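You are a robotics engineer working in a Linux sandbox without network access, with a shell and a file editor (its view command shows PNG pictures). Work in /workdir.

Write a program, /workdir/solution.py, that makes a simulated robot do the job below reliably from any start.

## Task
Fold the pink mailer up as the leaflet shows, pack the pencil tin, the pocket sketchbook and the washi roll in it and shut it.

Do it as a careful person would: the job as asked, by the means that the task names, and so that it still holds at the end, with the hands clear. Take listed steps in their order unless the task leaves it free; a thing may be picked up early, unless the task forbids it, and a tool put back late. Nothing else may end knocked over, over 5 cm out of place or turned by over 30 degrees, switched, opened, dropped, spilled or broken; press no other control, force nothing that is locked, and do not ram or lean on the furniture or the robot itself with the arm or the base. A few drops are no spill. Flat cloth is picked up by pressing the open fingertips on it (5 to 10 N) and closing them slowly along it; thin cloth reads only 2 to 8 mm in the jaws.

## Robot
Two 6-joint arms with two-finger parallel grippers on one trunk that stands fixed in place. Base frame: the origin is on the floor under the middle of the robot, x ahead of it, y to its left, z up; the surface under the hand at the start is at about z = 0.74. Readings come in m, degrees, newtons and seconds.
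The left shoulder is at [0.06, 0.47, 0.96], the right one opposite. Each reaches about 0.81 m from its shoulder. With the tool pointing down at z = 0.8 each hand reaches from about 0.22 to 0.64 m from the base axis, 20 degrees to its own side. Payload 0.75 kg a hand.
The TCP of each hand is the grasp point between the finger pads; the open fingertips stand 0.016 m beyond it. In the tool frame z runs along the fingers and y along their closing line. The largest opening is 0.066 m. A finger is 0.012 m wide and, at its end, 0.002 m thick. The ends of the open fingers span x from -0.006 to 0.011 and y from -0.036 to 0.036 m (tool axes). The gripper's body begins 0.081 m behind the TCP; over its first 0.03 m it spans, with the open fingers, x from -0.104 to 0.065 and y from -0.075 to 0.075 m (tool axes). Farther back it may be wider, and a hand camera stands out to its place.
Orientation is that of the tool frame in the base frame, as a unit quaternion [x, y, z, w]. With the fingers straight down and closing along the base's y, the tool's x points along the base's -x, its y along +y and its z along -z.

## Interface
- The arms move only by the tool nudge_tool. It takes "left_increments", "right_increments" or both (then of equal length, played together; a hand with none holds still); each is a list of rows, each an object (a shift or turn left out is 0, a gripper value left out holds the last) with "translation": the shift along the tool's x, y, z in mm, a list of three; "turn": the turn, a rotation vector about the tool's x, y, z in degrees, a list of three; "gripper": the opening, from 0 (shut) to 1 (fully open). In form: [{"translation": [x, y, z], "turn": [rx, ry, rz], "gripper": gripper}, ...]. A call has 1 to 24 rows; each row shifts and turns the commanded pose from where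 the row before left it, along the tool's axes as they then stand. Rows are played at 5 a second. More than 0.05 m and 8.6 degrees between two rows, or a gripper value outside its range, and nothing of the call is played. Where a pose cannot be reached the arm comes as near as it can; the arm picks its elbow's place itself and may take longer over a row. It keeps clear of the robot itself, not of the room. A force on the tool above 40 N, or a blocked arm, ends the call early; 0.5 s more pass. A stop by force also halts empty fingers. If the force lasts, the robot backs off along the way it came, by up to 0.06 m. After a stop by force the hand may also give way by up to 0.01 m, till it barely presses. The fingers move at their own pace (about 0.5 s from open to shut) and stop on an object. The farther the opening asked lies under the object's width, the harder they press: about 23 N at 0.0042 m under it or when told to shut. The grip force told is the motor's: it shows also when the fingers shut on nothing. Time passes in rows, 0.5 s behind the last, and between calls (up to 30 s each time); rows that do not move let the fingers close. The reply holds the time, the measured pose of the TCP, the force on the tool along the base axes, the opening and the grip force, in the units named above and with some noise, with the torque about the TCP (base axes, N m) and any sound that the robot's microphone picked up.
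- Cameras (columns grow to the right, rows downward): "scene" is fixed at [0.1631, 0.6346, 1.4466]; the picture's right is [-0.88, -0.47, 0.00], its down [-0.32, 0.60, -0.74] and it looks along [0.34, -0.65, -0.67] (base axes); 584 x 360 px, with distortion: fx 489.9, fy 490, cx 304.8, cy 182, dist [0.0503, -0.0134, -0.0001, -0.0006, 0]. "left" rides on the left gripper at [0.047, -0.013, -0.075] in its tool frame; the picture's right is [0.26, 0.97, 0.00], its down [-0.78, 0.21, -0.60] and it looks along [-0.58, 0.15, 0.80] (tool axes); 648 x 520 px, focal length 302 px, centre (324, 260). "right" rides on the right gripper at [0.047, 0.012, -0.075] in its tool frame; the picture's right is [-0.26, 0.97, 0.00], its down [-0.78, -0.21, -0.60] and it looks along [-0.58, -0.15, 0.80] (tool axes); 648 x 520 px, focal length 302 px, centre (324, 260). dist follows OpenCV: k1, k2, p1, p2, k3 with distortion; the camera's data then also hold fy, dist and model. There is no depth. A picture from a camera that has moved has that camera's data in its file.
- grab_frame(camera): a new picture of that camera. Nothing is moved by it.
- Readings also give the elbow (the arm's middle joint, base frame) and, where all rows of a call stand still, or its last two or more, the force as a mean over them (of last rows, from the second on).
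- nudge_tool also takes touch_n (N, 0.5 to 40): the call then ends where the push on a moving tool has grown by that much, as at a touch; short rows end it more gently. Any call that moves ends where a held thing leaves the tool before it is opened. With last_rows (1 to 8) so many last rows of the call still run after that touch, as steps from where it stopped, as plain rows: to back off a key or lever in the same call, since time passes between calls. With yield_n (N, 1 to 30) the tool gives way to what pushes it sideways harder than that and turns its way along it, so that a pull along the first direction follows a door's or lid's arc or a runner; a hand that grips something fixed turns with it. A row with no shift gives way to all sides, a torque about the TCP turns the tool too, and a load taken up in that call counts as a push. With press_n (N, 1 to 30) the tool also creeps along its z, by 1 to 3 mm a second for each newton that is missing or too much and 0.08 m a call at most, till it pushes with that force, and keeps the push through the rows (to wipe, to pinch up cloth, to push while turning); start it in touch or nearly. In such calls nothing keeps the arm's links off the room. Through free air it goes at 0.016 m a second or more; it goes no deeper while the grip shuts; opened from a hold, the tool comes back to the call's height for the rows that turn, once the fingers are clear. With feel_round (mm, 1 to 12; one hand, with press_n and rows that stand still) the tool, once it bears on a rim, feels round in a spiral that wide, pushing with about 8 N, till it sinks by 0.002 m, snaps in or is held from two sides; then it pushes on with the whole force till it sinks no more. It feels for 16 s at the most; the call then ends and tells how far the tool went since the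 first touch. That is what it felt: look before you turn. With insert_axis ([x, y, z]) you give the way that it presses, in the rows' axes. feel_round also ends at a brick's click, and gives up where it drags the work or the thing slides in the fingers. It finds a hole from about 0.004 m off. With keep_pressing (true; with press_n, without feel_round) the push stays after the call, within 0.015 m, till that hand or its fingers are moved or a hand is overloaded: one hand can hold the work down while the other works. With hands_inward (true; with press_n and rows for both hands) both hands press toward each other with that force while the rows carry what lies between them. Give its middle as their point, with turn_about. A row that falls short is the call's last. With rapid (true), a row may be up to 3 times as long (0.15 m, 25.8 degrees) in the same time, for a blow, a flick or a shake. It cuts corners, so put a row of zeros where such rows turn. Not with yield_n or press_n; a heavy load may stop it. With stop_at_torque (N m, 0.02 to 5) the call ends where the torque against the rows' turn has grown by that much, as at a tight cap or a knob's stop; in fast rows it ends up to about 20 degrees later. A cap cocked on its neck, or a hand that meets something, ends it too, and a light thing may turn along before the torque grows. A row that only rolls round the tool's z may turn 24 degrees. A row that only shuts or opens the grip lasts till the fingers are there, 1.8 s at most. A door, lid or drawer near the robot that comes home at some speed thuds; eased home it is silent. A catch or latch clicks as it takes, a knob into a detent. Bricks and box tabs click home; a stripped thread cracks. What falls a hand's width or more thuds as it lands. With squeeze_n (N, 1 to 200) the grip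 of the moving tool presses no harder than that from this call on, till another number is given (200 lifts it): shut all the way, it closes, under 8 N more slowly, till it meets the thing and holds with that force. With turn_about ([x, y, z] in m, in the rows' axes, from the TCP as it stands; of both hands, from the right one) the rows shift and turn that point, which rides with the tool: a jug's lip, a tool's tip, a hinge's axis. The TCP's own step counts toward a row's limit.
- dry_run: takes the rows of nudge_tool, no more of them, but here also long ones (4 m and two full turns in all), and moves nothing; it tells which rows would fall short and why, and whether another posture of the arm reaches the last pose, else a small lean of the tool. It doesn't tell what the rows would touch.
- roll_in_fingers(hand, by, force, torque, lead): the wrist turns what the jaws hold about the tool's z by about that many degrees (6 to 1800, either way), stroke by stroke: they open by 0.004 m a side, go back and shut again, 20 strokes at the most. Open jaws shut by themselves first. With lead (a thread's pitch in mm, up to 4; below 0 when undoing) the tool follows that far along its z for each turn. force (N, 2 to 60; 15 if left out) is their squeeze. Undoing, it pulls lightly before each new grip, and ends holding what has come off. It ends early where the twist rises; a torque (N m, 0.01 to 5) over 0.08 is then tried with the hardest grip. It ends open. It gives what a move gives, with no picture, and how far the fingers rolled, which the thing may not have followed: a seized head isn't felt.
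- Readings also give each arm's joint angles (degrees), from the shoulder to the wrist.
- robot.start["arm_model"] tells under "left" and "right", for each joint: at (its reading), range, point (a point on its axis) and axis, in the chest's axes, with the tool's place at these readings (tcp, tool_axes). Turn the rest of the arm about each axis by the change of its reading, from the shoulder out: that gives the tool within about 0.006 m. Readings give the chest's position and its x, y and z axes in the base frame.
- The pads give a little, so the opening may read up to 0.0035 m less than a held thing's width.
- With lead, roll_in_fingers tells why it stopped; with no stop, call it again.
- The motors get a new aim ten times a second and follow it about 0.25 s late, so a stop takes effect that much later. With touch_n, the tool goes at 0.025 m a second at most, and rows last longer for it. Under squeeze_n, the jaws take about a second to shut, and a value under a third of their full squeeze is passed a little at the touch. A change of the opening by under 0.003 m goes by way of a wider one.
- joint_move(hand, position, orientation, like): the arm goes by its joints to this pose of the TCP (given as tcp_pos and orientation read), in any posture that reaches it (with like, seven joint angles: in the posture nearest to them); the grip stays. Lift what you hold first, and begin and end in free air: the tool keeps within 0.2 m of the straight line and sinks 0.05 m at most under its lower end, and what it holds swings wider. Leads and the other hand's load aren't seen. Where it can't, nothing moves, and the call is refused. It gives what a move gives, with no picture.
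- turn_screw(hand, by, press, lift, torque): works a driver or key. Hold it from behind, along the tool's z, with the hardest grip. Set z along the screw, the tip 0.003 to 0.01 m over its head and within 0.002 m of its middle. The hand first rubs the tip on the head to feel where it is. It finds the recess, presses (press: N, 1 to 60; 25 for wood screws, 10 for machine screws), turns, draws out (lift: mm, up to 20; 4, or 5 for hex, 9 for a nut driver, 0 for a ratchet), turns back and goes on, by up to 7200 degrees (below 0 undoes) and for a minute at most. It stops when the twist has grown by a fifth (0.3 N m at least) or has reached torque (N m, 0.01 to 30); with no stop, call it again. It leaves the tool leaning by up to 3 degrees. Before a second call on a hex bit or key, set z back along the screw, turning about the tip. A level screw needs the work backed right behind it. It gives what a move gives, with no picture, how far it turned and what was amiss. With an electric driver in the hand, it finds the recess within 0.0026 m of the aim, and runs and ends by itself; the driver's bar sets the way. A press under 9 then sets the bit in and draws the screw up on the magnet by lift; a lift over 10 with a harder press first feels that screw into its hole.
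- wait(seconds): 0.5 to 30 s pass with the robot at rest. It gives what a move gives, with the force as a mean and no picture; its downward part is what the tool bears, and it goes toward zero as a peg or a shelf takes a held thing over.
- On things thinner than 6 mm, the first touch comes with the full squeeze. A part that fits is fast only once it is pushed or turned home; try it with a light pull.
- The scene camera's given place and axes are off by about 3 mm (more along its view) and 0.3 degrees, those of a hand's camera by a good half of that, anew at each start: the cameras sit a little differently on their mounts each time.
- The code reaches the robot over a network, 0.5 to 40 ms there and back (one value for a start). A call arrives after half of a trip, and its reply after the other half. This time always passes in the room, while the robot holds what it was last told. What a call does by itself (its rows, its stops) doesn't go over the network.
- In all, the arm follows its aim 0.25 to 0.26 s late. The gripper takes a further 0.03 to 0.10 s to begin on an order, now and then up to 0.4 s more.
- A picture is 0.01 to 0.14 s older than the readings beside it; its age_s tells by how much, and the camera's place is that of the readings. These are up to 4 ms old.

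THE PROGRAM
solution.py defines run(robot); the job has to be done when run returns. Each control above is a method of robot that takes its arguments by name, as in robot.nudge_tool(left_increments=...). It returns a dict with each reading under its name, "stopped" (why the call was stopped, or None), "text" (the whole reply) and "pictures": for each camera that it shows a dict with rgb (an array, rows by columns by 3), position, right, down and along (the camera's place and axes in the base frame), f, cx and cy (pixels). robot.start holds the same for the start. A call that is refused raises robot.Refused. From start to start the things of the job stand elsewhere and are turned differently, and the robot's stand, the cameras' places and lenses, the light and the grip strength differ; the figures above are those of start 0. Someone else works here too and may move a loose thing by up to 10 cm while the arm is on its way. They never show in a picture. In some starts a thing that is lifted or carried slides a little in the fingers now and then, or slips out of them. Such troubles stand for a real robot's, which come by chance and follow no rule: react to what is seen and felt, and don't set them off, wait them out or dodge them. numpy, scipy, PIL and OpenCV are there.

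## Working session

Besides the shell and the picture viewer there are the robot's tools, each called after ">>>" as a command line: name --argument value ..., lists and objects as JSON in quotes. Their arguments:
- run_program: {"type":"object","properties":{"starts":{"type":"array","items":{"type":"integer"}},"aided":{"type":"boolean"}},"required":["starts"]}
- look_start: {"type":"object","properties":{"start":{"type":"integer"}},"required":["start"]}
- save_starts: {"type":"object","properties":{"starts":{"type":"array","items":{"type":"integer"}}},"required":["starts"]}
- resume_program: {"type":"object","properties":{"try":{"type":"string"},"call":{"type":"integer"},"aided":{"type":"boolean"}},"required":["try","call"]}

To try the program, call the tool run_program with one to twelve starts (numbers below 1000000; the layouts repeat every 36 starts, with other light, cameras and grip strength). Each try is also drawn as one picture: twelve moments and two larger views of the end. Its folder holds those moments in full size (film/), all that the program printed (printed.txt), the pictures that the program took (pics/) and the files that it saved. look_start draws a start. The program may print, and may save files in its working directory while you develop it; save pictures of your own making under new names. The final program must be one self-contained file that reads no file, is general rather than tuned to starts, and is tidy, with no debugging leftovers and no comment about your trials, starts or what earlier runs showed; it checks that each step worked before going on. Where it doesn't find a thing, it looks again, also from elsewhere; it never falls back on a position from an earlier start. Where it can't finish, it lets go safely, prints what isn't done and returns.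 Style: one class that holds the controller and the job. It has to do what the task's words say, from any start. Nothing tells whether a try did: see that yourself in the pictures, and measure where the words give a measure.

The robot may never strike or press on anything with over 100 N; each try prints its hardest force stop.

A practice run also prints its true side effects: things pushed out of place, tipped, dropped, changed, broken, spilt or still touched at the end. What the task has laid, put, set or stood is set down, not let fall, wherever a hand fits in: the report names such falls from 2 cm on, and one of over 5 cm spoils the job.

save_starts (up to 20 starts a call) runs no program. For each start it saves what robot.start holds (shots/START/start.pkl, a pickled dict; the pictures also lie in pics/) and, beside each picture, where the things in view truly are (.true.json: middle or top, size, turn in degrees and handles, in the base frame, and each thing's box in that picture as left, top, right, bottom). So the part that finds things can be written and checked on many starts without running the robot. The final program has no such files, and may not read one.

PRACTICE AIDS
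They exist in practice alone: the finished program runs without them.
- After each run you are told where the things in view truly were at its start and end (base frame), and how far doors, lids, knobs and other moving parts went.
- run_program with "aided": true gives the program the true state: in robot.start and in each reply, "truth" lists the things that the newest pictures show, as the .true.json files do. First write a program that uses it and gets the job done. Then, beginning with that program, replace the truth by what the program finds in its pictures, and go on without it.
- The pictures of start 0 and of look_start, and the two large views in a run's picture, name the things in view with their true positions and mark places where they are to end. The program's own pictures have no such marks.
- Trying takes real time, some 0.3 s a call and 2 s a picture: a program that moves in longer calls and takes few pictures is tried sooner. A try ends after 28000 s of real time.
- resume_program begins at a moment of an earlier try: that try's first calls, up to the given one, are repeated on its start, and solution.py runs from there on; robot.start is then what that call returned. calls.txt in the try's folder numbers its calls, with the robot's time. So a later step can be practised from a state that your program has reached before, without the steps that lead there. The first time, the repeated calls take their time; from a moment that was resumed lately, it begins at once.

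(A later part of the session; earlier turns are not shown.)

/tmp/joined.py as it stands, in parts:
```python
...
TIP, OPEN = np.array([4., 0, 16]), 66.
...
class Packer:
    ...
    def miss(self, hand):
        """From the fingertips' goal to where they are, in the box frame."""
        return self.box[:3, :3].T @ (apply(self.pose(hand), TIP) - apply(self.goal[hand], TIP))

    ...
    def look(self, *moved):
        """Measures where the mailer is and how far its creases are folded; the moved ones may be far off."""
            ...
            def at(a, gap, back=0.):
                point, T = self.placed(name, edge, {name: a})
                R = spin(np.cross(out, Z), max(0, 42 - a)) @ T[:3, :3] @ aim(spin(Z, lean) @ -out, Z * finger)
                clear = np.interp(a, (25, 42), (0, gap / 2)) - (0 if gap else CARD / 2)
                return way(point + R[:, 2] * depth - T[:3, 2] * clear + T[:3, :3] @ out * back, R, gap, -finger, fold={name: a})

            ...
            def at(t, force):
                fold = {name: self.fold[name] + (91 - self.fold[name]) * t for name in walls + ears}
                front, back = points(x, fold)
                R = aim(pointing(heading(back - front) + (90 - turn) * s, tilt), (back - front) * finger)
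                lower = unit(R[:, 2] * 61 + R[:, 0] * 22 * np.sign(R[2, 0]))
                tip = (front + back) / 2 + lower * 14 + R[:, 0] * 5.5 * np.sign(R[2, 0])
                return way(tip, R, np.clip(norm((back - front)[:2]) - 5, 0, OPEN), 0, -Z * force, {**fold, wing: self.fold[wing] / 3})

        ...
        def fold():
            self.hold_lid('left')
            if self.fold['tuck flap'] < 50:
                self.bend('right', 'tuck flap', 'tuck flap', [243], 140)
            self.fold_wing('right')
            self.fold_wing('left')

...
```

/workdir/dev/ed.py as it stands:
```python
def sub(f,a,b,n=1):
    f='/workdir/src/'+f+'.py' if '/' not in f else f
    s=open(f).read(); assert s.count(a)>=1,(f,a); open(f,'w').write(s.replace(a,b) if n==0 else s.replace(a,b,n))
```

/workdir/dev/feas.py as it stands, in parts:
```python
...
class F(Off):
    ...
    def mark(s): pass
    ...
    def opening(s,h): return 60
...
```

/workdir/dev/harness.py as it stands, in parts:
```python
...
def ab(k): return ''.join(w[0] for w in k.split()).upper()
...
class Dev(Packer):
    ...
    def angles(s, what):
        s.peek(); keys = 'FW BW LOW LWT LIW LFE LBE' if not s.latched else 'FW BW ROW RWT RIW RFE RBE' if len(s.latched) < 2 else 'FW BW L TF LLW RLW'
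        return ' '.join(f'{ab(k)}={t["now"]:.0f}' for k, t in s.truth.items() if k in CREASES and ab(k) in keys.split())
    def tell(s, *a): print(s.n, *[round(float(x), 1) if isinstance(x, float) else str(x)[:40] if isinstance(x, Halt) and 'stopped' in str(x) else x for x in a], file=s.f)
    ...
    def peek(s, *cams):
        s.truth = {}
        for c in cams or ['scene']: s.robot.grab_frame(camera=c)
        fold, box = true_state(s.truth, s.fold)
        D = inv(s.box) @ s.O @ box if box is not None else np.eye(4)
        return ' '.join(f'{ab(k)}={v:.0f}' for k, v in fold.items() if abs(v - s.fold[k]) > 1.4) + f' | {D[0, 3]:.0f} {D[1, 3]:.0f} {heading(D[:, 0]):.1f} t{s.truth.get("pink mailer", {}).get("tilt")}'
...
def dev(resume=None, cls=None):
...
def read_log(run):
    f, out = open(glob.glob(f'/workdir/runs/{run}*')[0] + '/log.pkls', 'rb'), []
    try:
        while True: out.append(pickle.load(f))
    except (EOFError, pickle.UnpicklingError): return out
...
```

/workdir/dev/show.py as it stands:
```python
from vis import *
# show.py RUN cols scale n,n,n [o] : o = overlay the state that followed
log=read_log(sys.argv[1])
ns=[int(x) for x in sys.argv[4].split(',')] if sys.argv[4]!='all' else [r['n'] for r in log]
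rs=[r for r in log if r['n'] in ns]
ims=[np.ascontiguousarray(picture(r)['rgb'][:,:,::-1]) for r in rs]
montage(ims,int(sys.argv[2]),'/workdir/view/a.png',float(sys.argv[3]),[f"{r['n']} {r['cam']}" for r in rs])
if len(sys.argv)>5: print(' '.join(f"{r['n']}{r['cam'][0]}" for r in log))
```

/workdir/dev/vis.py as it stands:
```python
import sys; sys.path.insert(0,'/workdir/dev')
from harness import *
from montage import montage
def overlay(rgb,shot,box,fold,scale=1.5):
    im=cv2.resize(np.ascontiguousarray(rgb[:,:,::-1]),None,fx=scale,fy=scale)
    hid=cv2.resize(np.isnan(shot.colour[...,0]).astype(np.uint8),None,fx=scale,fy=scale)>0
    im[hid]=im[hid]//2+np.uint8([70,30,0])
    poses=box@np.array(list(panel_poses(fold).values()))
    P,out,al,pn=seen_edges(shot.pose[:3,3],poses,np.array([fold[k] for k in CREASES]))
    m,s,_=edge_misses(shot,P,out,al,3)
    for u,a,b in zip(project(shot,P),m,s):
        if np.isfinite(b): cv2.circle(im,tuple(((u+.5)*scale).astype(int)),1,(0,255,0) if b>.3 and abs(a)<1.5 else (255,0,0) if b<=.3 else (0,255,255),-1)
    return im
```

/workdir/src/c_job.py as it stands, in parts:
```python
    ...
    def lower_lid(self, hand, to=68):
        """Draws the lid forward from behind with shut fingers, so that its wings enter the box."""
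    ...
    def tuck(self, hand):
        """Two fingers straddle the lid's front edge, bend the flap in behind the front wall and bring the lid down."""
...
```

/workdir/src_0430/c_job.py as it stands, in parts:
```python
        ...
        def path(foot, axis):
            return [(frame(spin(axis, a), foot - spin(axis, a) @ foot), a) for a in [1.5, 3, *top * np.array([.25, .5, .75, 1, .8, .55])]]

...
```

```bash
cd /workdir; ./o 107_start29 621 711 | grep -v "travel\|LOOK" | sed 's/bias.*//' | cut -c1-130; cd dev; python show.py 107_start29 3 .9 627,636,645,652,659,685,699,701,709
```

```text
621 MARK STAGE fold the lid's wings and flap 28s
621 MARK folding the lid's flaps 28s
621 room left left lid wing 10.0
622 . l 24 F [1.7 -0.6 0.4] ask [0. 0. 0.] tip [-145.3 -58.4 86.1] miss [31.7 -143.5 -8.7] gap 60.1 
623 . l 15 F [0.4 0.3 2.4] ask [0. 0. 0.] tip [-178.2 86. 93.5] miss [-1.2 0.9 -1.3] gap 56.6 
624 . l 2 F [-2.9 1.1 2.4] ask [0. 0. 0.] tip [-142.1 84.9 94.7] miss [-0.1 -0.1 -0.1] gap 56.6 
625 . l 6 F [-4. 2.8 2.8] ask [0. 0. 0.] tip [-52.2 85.2 94.3] miss [-0.2 0.2 -0.5] gap 56.6 
626 . l 5 F [-2.9 2.2 3. ] ask [0. 0. 0.] tip [-51.7 87. 94.8] miss [0.3 1.9 -0. ] gap 1.7 
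627 lid held 1.7 [0.3 1.9 -0. ] LLW=0 L=-49 BW=90 TF=0 RLW=16
627 room right tuck flap 7.2
628 . r 24 F [-6.6 -1.6 0.8] ask [0. 0. 0.] tip [118.7 161.5 230. ] miss [6.6 -5.5 60.8] gap 45.9 
629 . r 3 F [-6.4 -2.2 1.3] ask [0. 0. 0.] tip [110.3 166.4 171.4] miss [-1.9 -0.7 2.3] gap 45.9 
630 . r 2 F [-4.4 -2.3 1.6] ask [0. 0. 0.] tip [73.6 152.2 158.1] miss [-2. -2.9 -0. ] gap 45.9 
631 . r 1 F [-5.7 -2.4 1.7] ask [0. 0. 0.] tip [75.8 156.5 158.2] miss [0.2 1.4 0.1] gap 45.9 
632 . r 3 F [-5.5 -2.9 1.9] ask [0. 0. 0.] tip [50. 148.1 150.9] miss [-0. 1.3 0.5] gap 45.9 
633 . r 6 F [-5.8 -1.7 1.6] ask [0. 0. 0.] tip [49.1 148.9 151.2] miss [-0.9 2.2 0.8] gap 2.2 
633 pinched 2.2 [-0.9 2.2 0.8]
634 . r 24 F [2.4 1.9 2.3] ask [0. 0. 0.] tip [49.7 99.1 138.7] miss [-0.3 2. 8.5] gap 2.3 
635 . r 5 F [-3.4 -2.6 3.4] ask [0. 0. 0.] tip [49.9 98.3 130.8] miss [-0.1 1.2 0.7] gap 2.3 
636 bent 2.3 [-0.1 1.2 0.7] LLW=0 RLW=-4 TF=139 L=-48 BW=90
637 . r 14 F [-3.8 -2.3 1.2] ask [0. 0. 0.] tip [49.4 115.1 157.8] miss [-0.6 0.8 0.6] gap 2.2 
638 . r 3 F [-1.1 0.4 0.7] ask [0. 0. 0.] tip [49.4 115.1 157.6] miss [-0.6 0.8 0.4] gap 36.2 
639 . r 3 F [4.3 2.8 -3.2] ask [0. 0. 0.] tip [103.3 108.6 179.6] miss [0.4 3.7 0.7] gap 36.2 
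639 room right right lid wing 5.1
640 . r 21 F [-4.8 0.4 1.7] ask [0. 0. 0.] tip [176.9 136. 83.2] miss [-0.1 1.6 1.3] gap 46.3 
641 . r 2 F [-4.1 -1. 4. ] ask [0. 0. 0.] tip [137.1 126.7 77.6] miss [-0.9 -1.5 1.3] gap 46.3 
642 . r 1 F [-4.2 -1.8 2.6] ask [0. 0. 0.] tip [138. 129.3 77.4] miss [0. 1. 1.1] gap 46.3 
643 . r 13 F [-1.2 -2.5 1. ] ask [0.8 0.9 -0.9] tip [29.2 85.5 106.5] miss [1.2 2. -2.2] gap 42.4 
644 . r 6 F [-4.2 -7.1 1.4] ask [0. 0. 0.] tip [22. 91. 103.4] miss [9. 5.6 -3. ] gap 8.2 
645 wing pressed 8.2 [9. 5.6 -3. ] RLW=172 LLW=0 L=-48 TF=73 BW=90
646 . l 3 F [-0.2 0.5 0.8] ask [0. 0. 0.] tip [-51.6 88. 93.9] miss [0.4 2.9 -0.9] gap 56.3 
647 . l 11 F [2.5 -1. -4.9] ask [0. 0. 0.] tip [-178.4 86.3 94.8] miss [-1.4 1.2 0. ] gap 56.3 
647 room left left lid wing 5.1
648 . l 4 F [-3.7 0.1 2.3] ask [0. 0. 0.] tip [-178.2 136.1 81.4] miss [-1.2 1.7 -0.4] gap 45.7 
649 . l 2 F [-3.9 1.4 2.6] ask [0. 0. 0.] tip [-138.7 127.1 76.7] miss [-0.7 -1.1 0.4] gap 45.7 
650 . l 13 F [-3.4 3.6 3.7] ask [0.8 -0.9 -0.9] tip [-28.3 83.3 107.6] miss [-0.3 -0.1 -1.1] gap 41.8 
651 . l 6 F [-5. 6.1 0.9] ask [0. 0. 0.] tip [-19.3 91.1 102.8] miss [-6.3 5.7 -3.7] gap 8.4 
652 wing pressed 8.4 [-6.3 5.7 -3.7] RLW=172 L=-48 LLW=172 TF=73 BW=90
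653 . r 3 F [1. 1.9 0.1] ask [0. 0. 0.] tip [18.8 83.9 100.8] miss [0.8 -2.5 -4.6] gap 25.3 
654 . r 11 F [5.5 2. -4.4] ask [0. 0. 0.] tip [143.3 95.1 116.7] miss [1.3 2.1 -0.5] gap 46.2 
655 . l 3 F [2.7 -2.3 -0.9] ask [0. 0. 0.] tip [-17.7 84.3 102.1] miss [0.3 -2.1 -3.2] gap 25.5 
656 . l 11 F [4.6 -2.1 -5.2] ask [0. 0. 0.] tip [-142.6 93. 115.2] miss [-0.6 0.1 -2. ] gap 45.7 
657 . l 15 F [0.9 -0.6 -2.4] ask [0. 0. 0.] tip [-109.7 45.2 218.1] miss [0.5 1.5 -1.3] gap 66.0 
658 . r 13 F [0.3 0.1 -1.9] ask [0. 0. 0.] tip [111. 42.8 219.2] miss [0.1 -0.3 0.5] gap 66.1 
661 MARK STAGE shut the lid 109s
661 place [350. 0.]
661 MARK 109s
661 slide left 6 6 {'front wall': (86.91658651665504)} [0. 5.4 -99.9]
662 . r 11 F [4.1 1.7 -0.2] ask [0. 0. 0.] tip [430.5 91.9 267.3] miss [-0.4 1.5 3.3] gap 66.1 
663 . l 10 F [0.9 -5.6 -2.2] ask [0. 0. 0.] tip [29.8 -57.2 122.1] miss [-0.2 -0.1 -1. ] gap 29.9 
664 . l 2 F [0.1 -0.7 2.5] ask [0. 0. 0.] tip [30. -57.6 77. ] miss [-0. -0.5 -1.1] gap 29.9 
665 . l 3 F [0.7 -0.2 2. ] ask [0. 0. 0.] tip [29.8 -56.2 43. ] miss [-0.2 -0.9 -1.1] gap 29.9 
666 . l 5 F [-1.7 1.6 0.4] ask [0. 0. 0.] tip [29.1 -54.5 44.5] miss [-0.9 -0.7 -1.8] gap 1.8 
666 pinched 1.8 [-0.9 -0.7 -1.8]
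667 . l 15 F [-3.3 7.9 0.1] ask [0. 0. 0.] tip [135.6 6.3 46.3] miss [-1.7 0.4 0.1] gap 1.8 
668 . l 3 F [-1.7 4. 0.8] ask [0. 0. 0.] tip [28.6 -55.1 42.2] miss [-1.4 0.2 -1.9] gap 29.4 
669 . l 4 F [1.1 -0.5 -3. ] ask [0. 0. 0.] tip [29.1 -56.8 120.6] miss [-0.9 0.3 -2.5] gap 29.4 
670 . l 8 F [4.6 -4. 0. ] ask [0. 0. 0.] tip [-101. -6.2 222.8] miss [-0.6 2. -0.2] gap 65.9 
671 . r 10 F [-2.8 -3. -1.3] ask [0. 0. 0.] tip [102.6 -9.7 218.3] miss [1.4 -1. -3.9] gap 66.1 
674 MARK shutting the lid 125s
674 plan right 5.0 hold [-82. 0. 68.] [40.7 0. -91.4]
675 . l 7 F [0.9 -0.5 2.3] ask [0. 0. 0.] tip [-97.7 0. 139.8] miss [-0.1 0. -1.6] gap 0.4 
676 . l 3 F [0.1 -0.2 1.9] ask [0. 0. 0.] tip [-84.5 0.1 77.2] miss [-0.4 0.1 -0.6] gap 0.4 
677 . l 4 F [-1.3 3. 12.8] ask [0. 0. -8.] tip [-83.3 -0.1 65.9] miss [-1.3 -0.1 -2.1] gap 0.4 
678 . l 1 F [2.1 -0.5 23.5] ask [0. 0. -18.] tip [-83. -0.1 65.8] miss [-1. -0.1 -2.3] gap 0.4 
679 . r 21 F [-4.7 -3.7 -1.4] ask [0. 0. 0.] tip [89.8 149. 220.1] miss [-0.6 -0.5 -0.2] gap 0.0 
680 . r 4 F [-3.9 -4.5 0.3] ask [0. 0. 0.] tip [47.1 148.3 152.3] miss [-0.9 -1.3 -0.1] gap 0.0 
681 . r 1 F [-1.4 -1.6 1. ] ask [0. 0. 0.] tip [46.6 150.5 152.8] miss [-1.4 1. 0.3] gap 0.0 
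682 . r 1 F [7. 4.2 -0.9] ask [0. 0. 0.] tip [48.8 148.5 150.7] miss [0.9 -1.1 -1.8] gap 0.0 
683 . r 24 F [2.3 1.8 3.6] ask [-0.4 0. -0.9] tip [45. -7.4 99.1] miss [5. 4.2 4.3] gap 0.0 
684 . r 2 F [2. 1.6 3.4] ask [-0.4 0. -0.9] tip [45.7 -10.4 93.3] miss [5.7 1.1 -1.5] gap 0.0 
685 lowered [5.7 1.1 -1.5] LLW=100 RLW=103 L=67 TF=61
686 . r 13 F [0.9 1. -2.9] ask [0. 0. 0.] tip [43.9 27.1 198.4] miss [3.9 0.4 -2. ] gap 0.0 
687 . r 4 F [3.7 3.9 -0.3] ask [0. 0. 0.] tip [116.2 3.8 215.3] miss [1.1 -0.8 -0.6] gap 65.8 
690 room right lid 3.6
691 . r 24 F [-6.9 -4.3 -1.1] ask [0. 0. 0.] tip [50.9 31.4 203.4] miss [0.6 -2.5 -2.7] gap 63.0 
692 . r 2 F [-7. -4.9 -0.8] ask [0. 0. 0.] tip [52.1 32.2 204.6] miss [1.7 -1.6 -1.5] gap 63.0 
693 . r 3 F [0.4 0.7 1.5] ask [0. 0. 0.] tip [42.6 18.9 155.8] miss [1. -1.6 -0.3] gap 63.0 
694 . r 1 F [-6.6 -5.4 0.4] ask [0. 0. 0.] tip [41.9 18.9 155.3] miss [0.3 -1.5 -0.8] gap 63.0 
695 . r 1 F [-2.4 -1.5 0.4] ask [0. 0. 0.] tip [42.2 21.6 155.8] miss [0.6 1.1 -0.2] gap 63.0 
696 . r 24 F [-0.2 -4.6 13.6] ask [0. 0. 0.] tip [32.4 -27.7 84.5] miss [-3.5 15.5 26.6] gap 66.1 
697 . r 3 F [0.4 -6.9 24.8] ask [0. 0. 0.] tip [29.3 -24.2 83.6] miss [-6.6 19. 25.7] gap 66.1 
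698 . r 2 F [1. -3.5 35.2] ask [0. 0. -10.] tip [29.5 -24. 83.5] miss [-6.4 19.3 25.6] gap 66.2 
699 on lid [-6.4 19.3 25.6] LLW=100 TF=98 L=58 RLW=103 FW=84
700 . r 11 F [-4.4 -8.7 32.7] ask [0. 0. -12.] tip [29.3 -23.7 83.4] miss [-6.6 10. 22.5] gap 66.1 
701 shut 66.1 [-6.6 10. 22.5] LLW=100 TF=98 L=58 RLW=103 FW=84
702 STOP row 3 (right hand): the held thing left the tool; the commanded pose is no
702 . r 5 F [-0.1 -0.5 2.7] ask [0. 0. 0.] tip [33.7 -25.8 70.4] miss [-2.2 7.9 -4.4] gap 55.6 
703 . r 4 F [2.5 4.4 -1.5] ask [0. 0. 0.] tip [34.7 -31.1 76.2] miss [-1.2 2.6 1.3] gap 56.1 
704 . r 3 F [2.6 4.6 -1.7] ask [0. 0. 0.] tip [49.8 -42.6 129.3] miss [-0.8 0.2 0.6] gap 55.9 
705 . l 3 F [1.6 -1.1 -3.6] ask [0. 0. 0.] tip [-81.4 1.2 75.8] miss [0.8 0.8 -0.4] gap 0.4 
706 . l 3 F [0.8 0.6 -2.7] ask [0. 0. 0.] tip [-98.1 0.7 137.7] miss [-0.5 -0. -1.8] gap 0.4 
707 . l 4 F [0.9 0.2 -2.4] ask [0. 0. 0.] tip [-92.2 -19.7 223.5] miss [-0.4 0.1 -1.5] gap 66.0 
708 . r 9 F [0.6 1.1 -1.8] ask [0. 0. 0.] tip [101.6 -8.4 221.4] miss [0.4 0.4 -0.8] gap 65.7 
711 HALT shutting the lid: it did not hold
711 MARK end 182s
```

View /workdir/view/a.png

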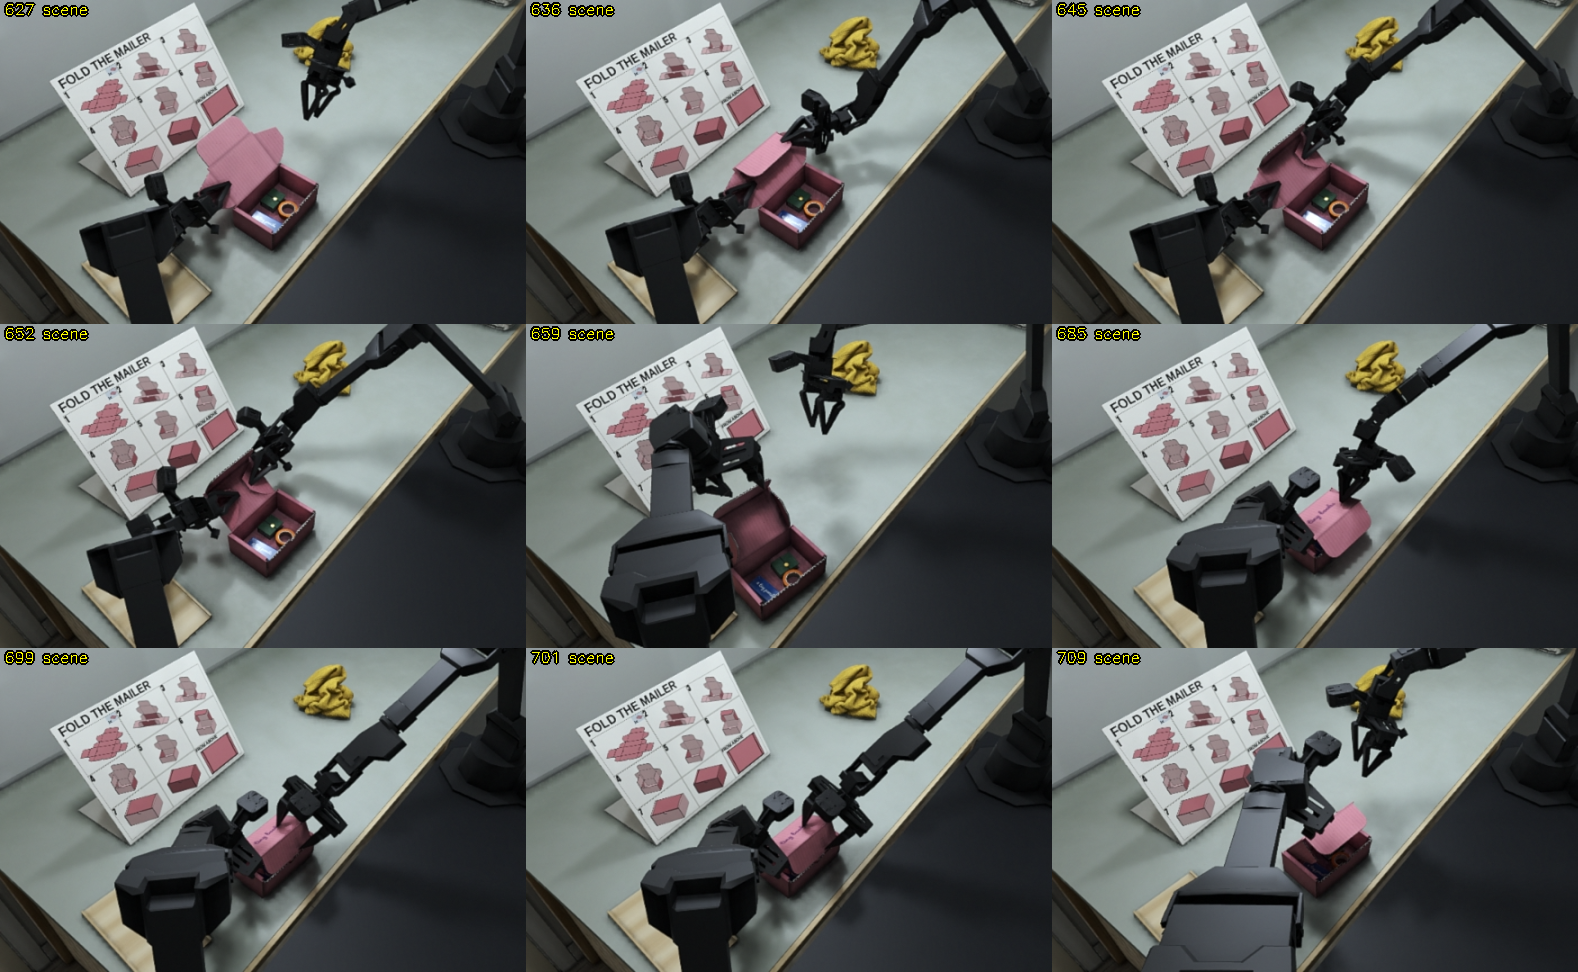

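```bash
cd /workdir/dev; python - <<'E'
from ed import sub
sub('c_job', "at(-54, 21, 157, 25), at(-44, 34, 142, 42), at(-24, 36, 122), at(10, 36, 92), at(70, 36, 92)]",
 "at(-56, 21, 157, 25), at(-52, 40, 132), at(-44, 61, 102, OPEN), at(10, 61, 102, OPEN), at(70, 61, 102, OPEN)]")
E
python feas.py lid "[(340,0,-90),(310,0,-90),(345,-50,-90)]"; cd ..; cat > solution.py <<'E'
import sys; sys.path.insert(0,'/workdir/dev')
from harness import *
class S(Dev):
    step=False
    def move(s,hand,ways,*a,**k):
        if not s.step or len(ways)<8 or k.get('rest'): return super().move(hand,ways,*a,**k)
        for w in ways:
            super().move(hand,[w],*a,**k); s.tell('W',{ab(k):round(v) for k,v in w.fold.items()},round(w.gap),s.opening(hand),s.miss(hand),np.array(s.now[hand+'_force']),s.angles('')); s.peek('right')
def job(s):
    s.lower_lid('right'); s.look('lid'); s.mark('lowered'); s.step=True; s.tuck('right')
run=dev(('107_start29',674),S)(job)
E
```

```text
['lid'] ['0.4']
340 0 -90 : 10,7,-2,-2
310 0 -90 : 10,7,-2,-2
345 -50 -90 : 10,7,-2,-2
```

>>> resume_program --try "107_start29" --call 674 --aided true

```text
start 29: the program ran to its end; ended at 1162 s after 56 calls; force stops 0; side effects: parcel left roll is still touched; picture: runs/108_start29/film.png
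truly, at the start (base frame, m): pink mailer middle [0.366, -0.065, 0.741], turned -102.0 degrees; pencil tin middle [0.52, 0.273, 0.754], turned -90.0 degrees; pink mailer inside top [0.37, -0.066, 0.743], turned -102.0 degrees; pocket sketchbook middle [0.367, 0.285, 0.754], turned -11.0 degrees; washi roll middle [0.445, 0.279, 0.754], turned -95.0 degrees; pink mailer front wall middle [0.286, -0.048, 0.741], turned to 0.0 degrees (shut 90.0, open 0.0); pink mailer back wall middle [0.448, -0.083, 0.741], turned to -0.0 degrees (shut 90.0, open 0.0); pink mailer right outer wall middle [0.342, -0.178, 0.741], turned to -0.0 degrees (shut 90.0, open 0.0); pink mailer right front ear middle [0.265, -0.148, 0.741], turned to -0.0 degrees (shut 90.0, open 0.0); order board middle [0.445, 0.279, 0.745], turned -95.0 degrees; pink mailer left front ear middle [0.308, 0.052, 0.741], turned to -0.0 degrees (shut 90.0, open 0.0); pink mailer left outer wall middle [0.39, 0.047, 0.741], turned to -0.0 degrees (shut 90.0, open 0.0); pink mailer right back ear middle [0.425, -0.182, 0.741], turned to 0.0 degrees (shut 90.0, open 0.0); pink mailer right wall top middle [0.335, -0.212, 0.741], turned to -0.0 degrees (shut 90.0, open 0.0); pink mailer left back ear middle [0.468, 0.018, 0.741], turned to 0.0 degrees (shut 90.0, open 0.0); pink mailer left wall top middle [0.398, 0.081, 0.741], turned to -0.0 degrees (shut 90.0, open 0.0)
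truly, at the end (base frame, m): pink mailer middle [0.347, -0.004, 0.741], turned -94.0 degrees; pencil tin middle [0.34, 0.039, 0.751], turned -178.0 degrees; washi roll middle [0.319, -0.019, 0.751], turned 110.0 degrees; pink mailer left wall top middle [0.354, 0.076, 0.805], turned to 85.2 degrees (shut 90.0, open 0.0); pink mailer left lid wing middle [0.351, 0.064, 0.793], turned to 100.0 degrees (shut 90.0, open 0.0); pink mailer left inner wall middle [0.353, 0.072, 0.774], turned to 94.2 degrees (shut 90.0, open 0.0); pink mailer left outer wall middle [0.354, 0.08, 0.773], turned to 89.7 degrees (shut 90.0, open 0.0); pink mailer left front ear middle [0.323, 0.079, 0.773], turned to 89.5 degrees (shut 90.0, open 0.0); pink mailer lid middle [0.351, -0.004, 0.815], turned to 78.0 degrees (shut 90.0, open 0.0); pink mailer right wall top middle [0.341, -0.084, 0.804], turned to 90.5 degrees (shut 90.0, open 0.0); pink mailer tuck flap middle [0.3, 0.0, 0.799], turned to 97.6 degrees (shut 90.0, open 0.0); pink mailer right lid wing middle [0.341, -0.07, 0.793], turned to 102.8 degrees (shut 90.0, open 0.0); pink mailer back wall middle [0.399, -0.008, 0.773], turned to 89.3 degrees (shut 90.0, open 0.0); pink mailer front wall middle [0.295, 0.0, 0.773], turned to 87.1 degrees (shut 90.0, open 0.0); pink mailer right inner wall middle [0.342, -0.08, 0.774], turned to 88.9 degrees (shut 90.0, open 0.0); pink mailer right outer wall middle [0.341, -0.087, 0.773], turned to 89.5 degrees (shut 90.0, open 0.0)
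truly, parts that move: pink mailer front wall turns from 90 (shut) to 0 (open) degrees: 0 at the start, 0 to 87.1 on the way, 87.1 at the end; pink mailer back wall turns from 90 (shut) to 0 (open) degrees: -0 at the start, -0 to 91.2 on the way, 89.3 at the end; pink mailer right outer wall turns from 90 (shut) to 0 (open) degrees: -0 at the start, -0 to 89.6 on the way, 89.5 at the end; pink mailer right front ear turns from 90 (shut) to 0 (open) degrees: -0 at the start, -0 to 89.4 on the way, 89.4 at the end; pink mailer left front ear turns from 90 (shut) to 0 (open) degrees: -0 at the start, -0 to 89.5 on the way, 89.5 at the end; pink mailer left outer wall turns from 90 (shut) to 0 (open) degrees: -0 at the start, -0 to 89.7 on the way, 89.7 at the end; pink mailer right back ear turns from 90 (shut) to 0 (open) degrees: 0 at the start, 0 to 89.4 on the way, 89.4 at the end; pink mailer right wall top turns from 90 (shut) to 0 (open) degrees: -0 at the start, -0 to 94.6 on the way, 90.5 at the end
```

```bash
cd /workdir; ./o 108_start29 | cut -c1-190; cd dev; python show.py 108_start29 5 .55 $(python - <<'E'
import sys; sys.path.insert(0,'.')
from harness import *
print(','.join(str(e['n']) for e in read_log('108_start29') if e['cam']=='right' and e['n']>690))
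E
)
```

```text
683 lowered [2.5 0.9 -1.3] LLW=100 RLW=103 L=67 TF=61
688 LOOK 312/437 (349,3,-94) d(-1,-1,-0) L=18 RWT=82(!94) err -2.0 -0.5 -0.3
688 MARK lowered 27s
693 W {'L': 18, 'TF': 62, 'BW': 90} 62 63.0 [0.4 -1.3 -0.9] [1.3 0.6 0.8] LLW=100 TF=61 L=20 RLW=103 BW=91 FW=85
696 W {'L': 25, 'TF': 75, 'BW': 90} 58 57.8 [0.4 -1.5 -0.2] [5.7 5.2 -1.3] LLW=100 TF=73 L=25 RLW=103 BW=91 FW=85
699 W {'L': 32, 'TF': 87, 'BW': 90} 53 53.4 [-1.3 -3.5 1.3] [4.9 5.3 -0.6] LLW=100 TF=78 L=36 RLW=103 BW=91 FW=85
702 W {'L': 38, 'TF': 100, 'BW': 90} 47 47.4 [-3. -5.5 1.8] [2.6 5.1 -1. ] LLW=100 TF=90 L=43 RLW=103 BW=91 FW=85
705 W {'L': 45, 'TF': 113, 'BW': 90} 41 41.9 [-2.9 -5.4 1.1] [1.6 4.6 1.3] LLW=100 TF=106 L=49 RLW=103 FW=85
708 W {'L': 52, 'TF': 126, 'BW': 90} 35 36.7 [-3.7 -6.8 1.6] [0.8 5.7 0.2] LLW=100 TF=115 L=52 RLW=103 FW=85
711 W {'L': 60, 'TF': 126, 'BW': 90} 35 37.2 [-3.5 -6. -0.3] [-2.1 0.7 2.6] LLW=100 TF=115 L=61 RLW=103 FW=85
714 W {'L': 69, 'TF': 122, 'BW': 90} 37 37.1 [-3.5 -4.6 0.2] [-1.4 1.5 2.5] LLW=100 TF=115 L=69 RLW=103 FW=85 BW=91
717 W {'L': 71, 'TF': 108, 'BW': 90} 66 65.9 [0.2 8.8 6.4] [2.1 0.7 0.5] LLW=100 TF=100 RLW=103 L=59 FW=83 BW=91
720 W {'L': 80, 'TF': 98, 'BW': 90} 66 65.9 [0.3 2.8 1.3] [-1.2 -4. 2.9] LLW=100 TF=98 L=76 RLW=103 FW=83
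723 W {'L': 91, 'TF': 90, 'BW': 90} 66 65.9 [-0.8 3.8 6.7] [-1.1 -3.6 13.2] LLW=100 TF=95 L=82 FW=83 RLW=103
726 on lid [-0. 4.1 6.1] LLW=100 TF=95 L=82 FW=83 RLW=103
728 shut 51.0 [-0.5 1.7 5.6] LLW=100 TF=96 L=82 RLW=103 FW=87 BW=91
730 MARK end 71s
```

View /workdir/view/a.png

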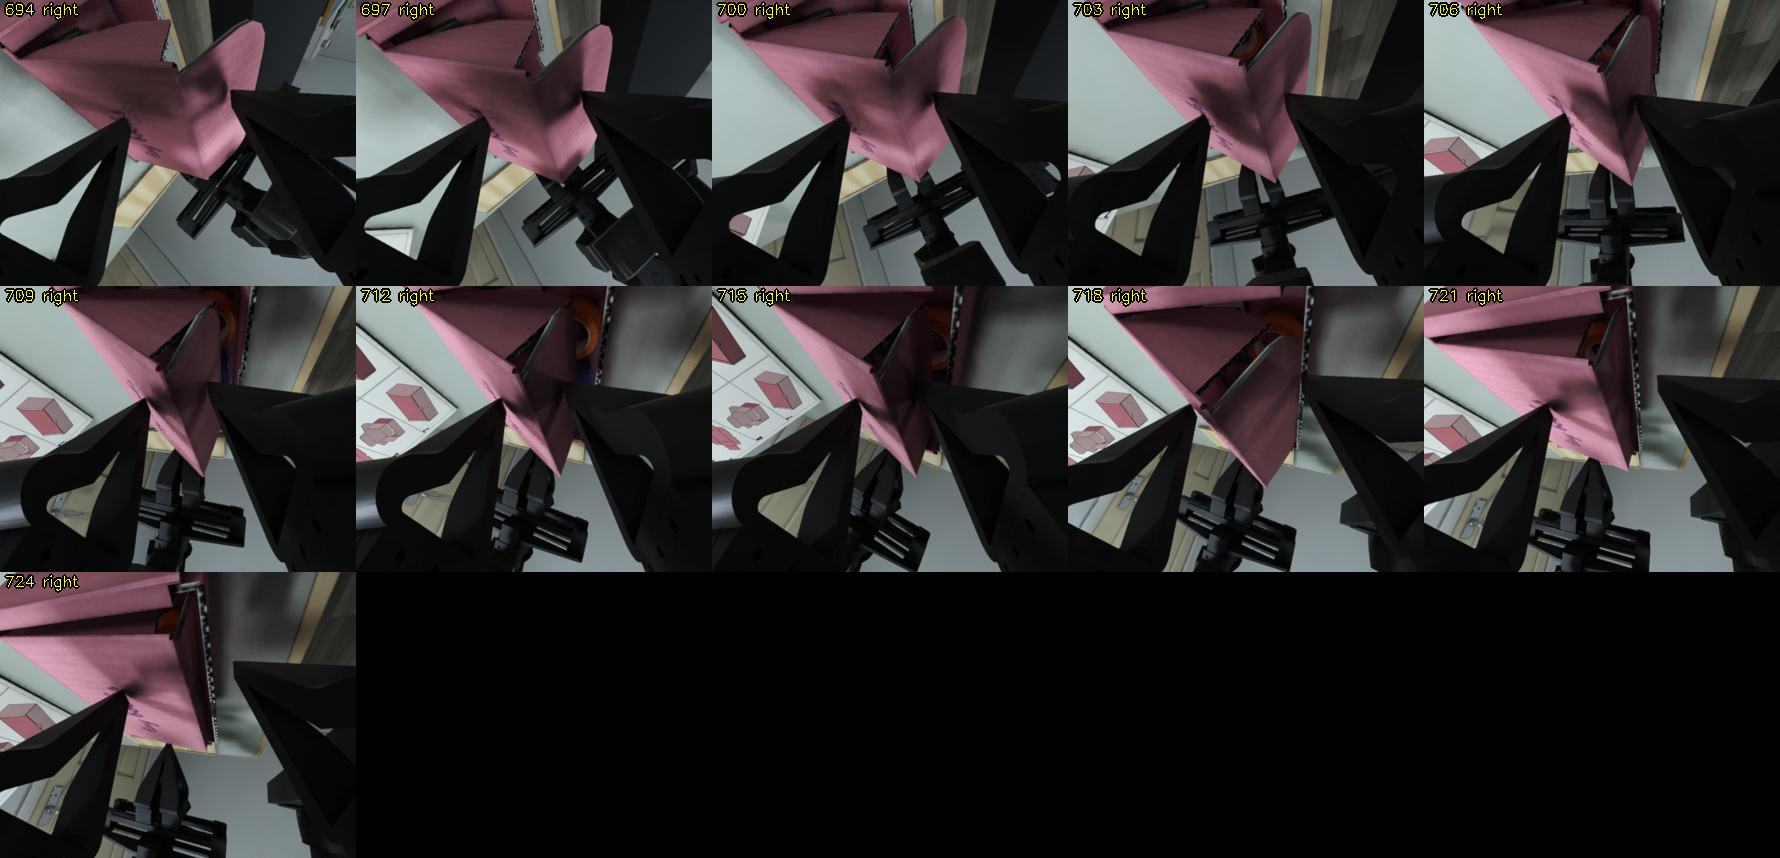

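```bash
cd /workdir; ls; wc -l src/*; cat solution.py | head -60; cat r f o
```

```text
dev
f
o
pics
r
runs
shots
solution.py
src
src_0430
src_bak_090
start0
view
  344 src/a_geom.py
  296 src/a_vision.py
  343 src/b_motion.py
  173 src/b_sight.py
  486 src/c_job.py
  147 src/d_steps.py
 1789 total
import sys; sys.path.insert(0,'/workdir/dev')
from harness import *
class S(Dev):
    step=False
    def move(s,hand,ways,*a,**k):
        if not s.step or len(ways)<8 or k.get('rest'): return super().move(hand,ways,*a,**k)
        for w in ways:
            super().move(hand,[w],*a,**k); s.tell('W',{ab(k):round(v) for k,v in w.fold.items()},round(w.gap),s.opening(hand),s.miss(hand),np.array(s.now[hand+'_force']),s.angles('')); s.peek('right')
def job(s):
    s.lower_lid('right'); s.look('lid'); s.mark('lowered'); s.step=True; s.tuck('right')
run=dev(('107_start29',674),S)(job)
#!/bin/bash
# r run call [code] : solution.py that resumes there
cat > /workdir/solution.py <<F
import sys; sys.path.insert(0,'/workdir/dev')
from harness import *
def job(s):
    ${3:-s.go(8)}
run=dev(('$1',$2)${4:+,$4})(job)
F
#!/bin/bash
# f run : short log
/workdir/o $1 | grep -v "MARK\|place \[\|carried\|slide " | sed 's/ err .* TILT/ TILT/; s/ err .*//; s/LOOK [0-9/]* //' | cut -c1-140
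#!/bin/bash
# o run [from to] : log without routine lines; with a range everything
d=$(ls -d /workdir/runs/${1}* | tail -1)
if [ -n "$2" ]; then awk -v a=$2 -v b=$3 '$1>=a && $1<=b' $d/out.txt; else grep -v -E '^[0-9]+ (\.|travel|tool|room|measure|nip|closed|plan|hold|find) ' $d/out.txt; fi | sed 's/array//g; s/np.float64//g; s/  */ /g; s/\[ /[/g; s/ cpu[0-9]*//'
```

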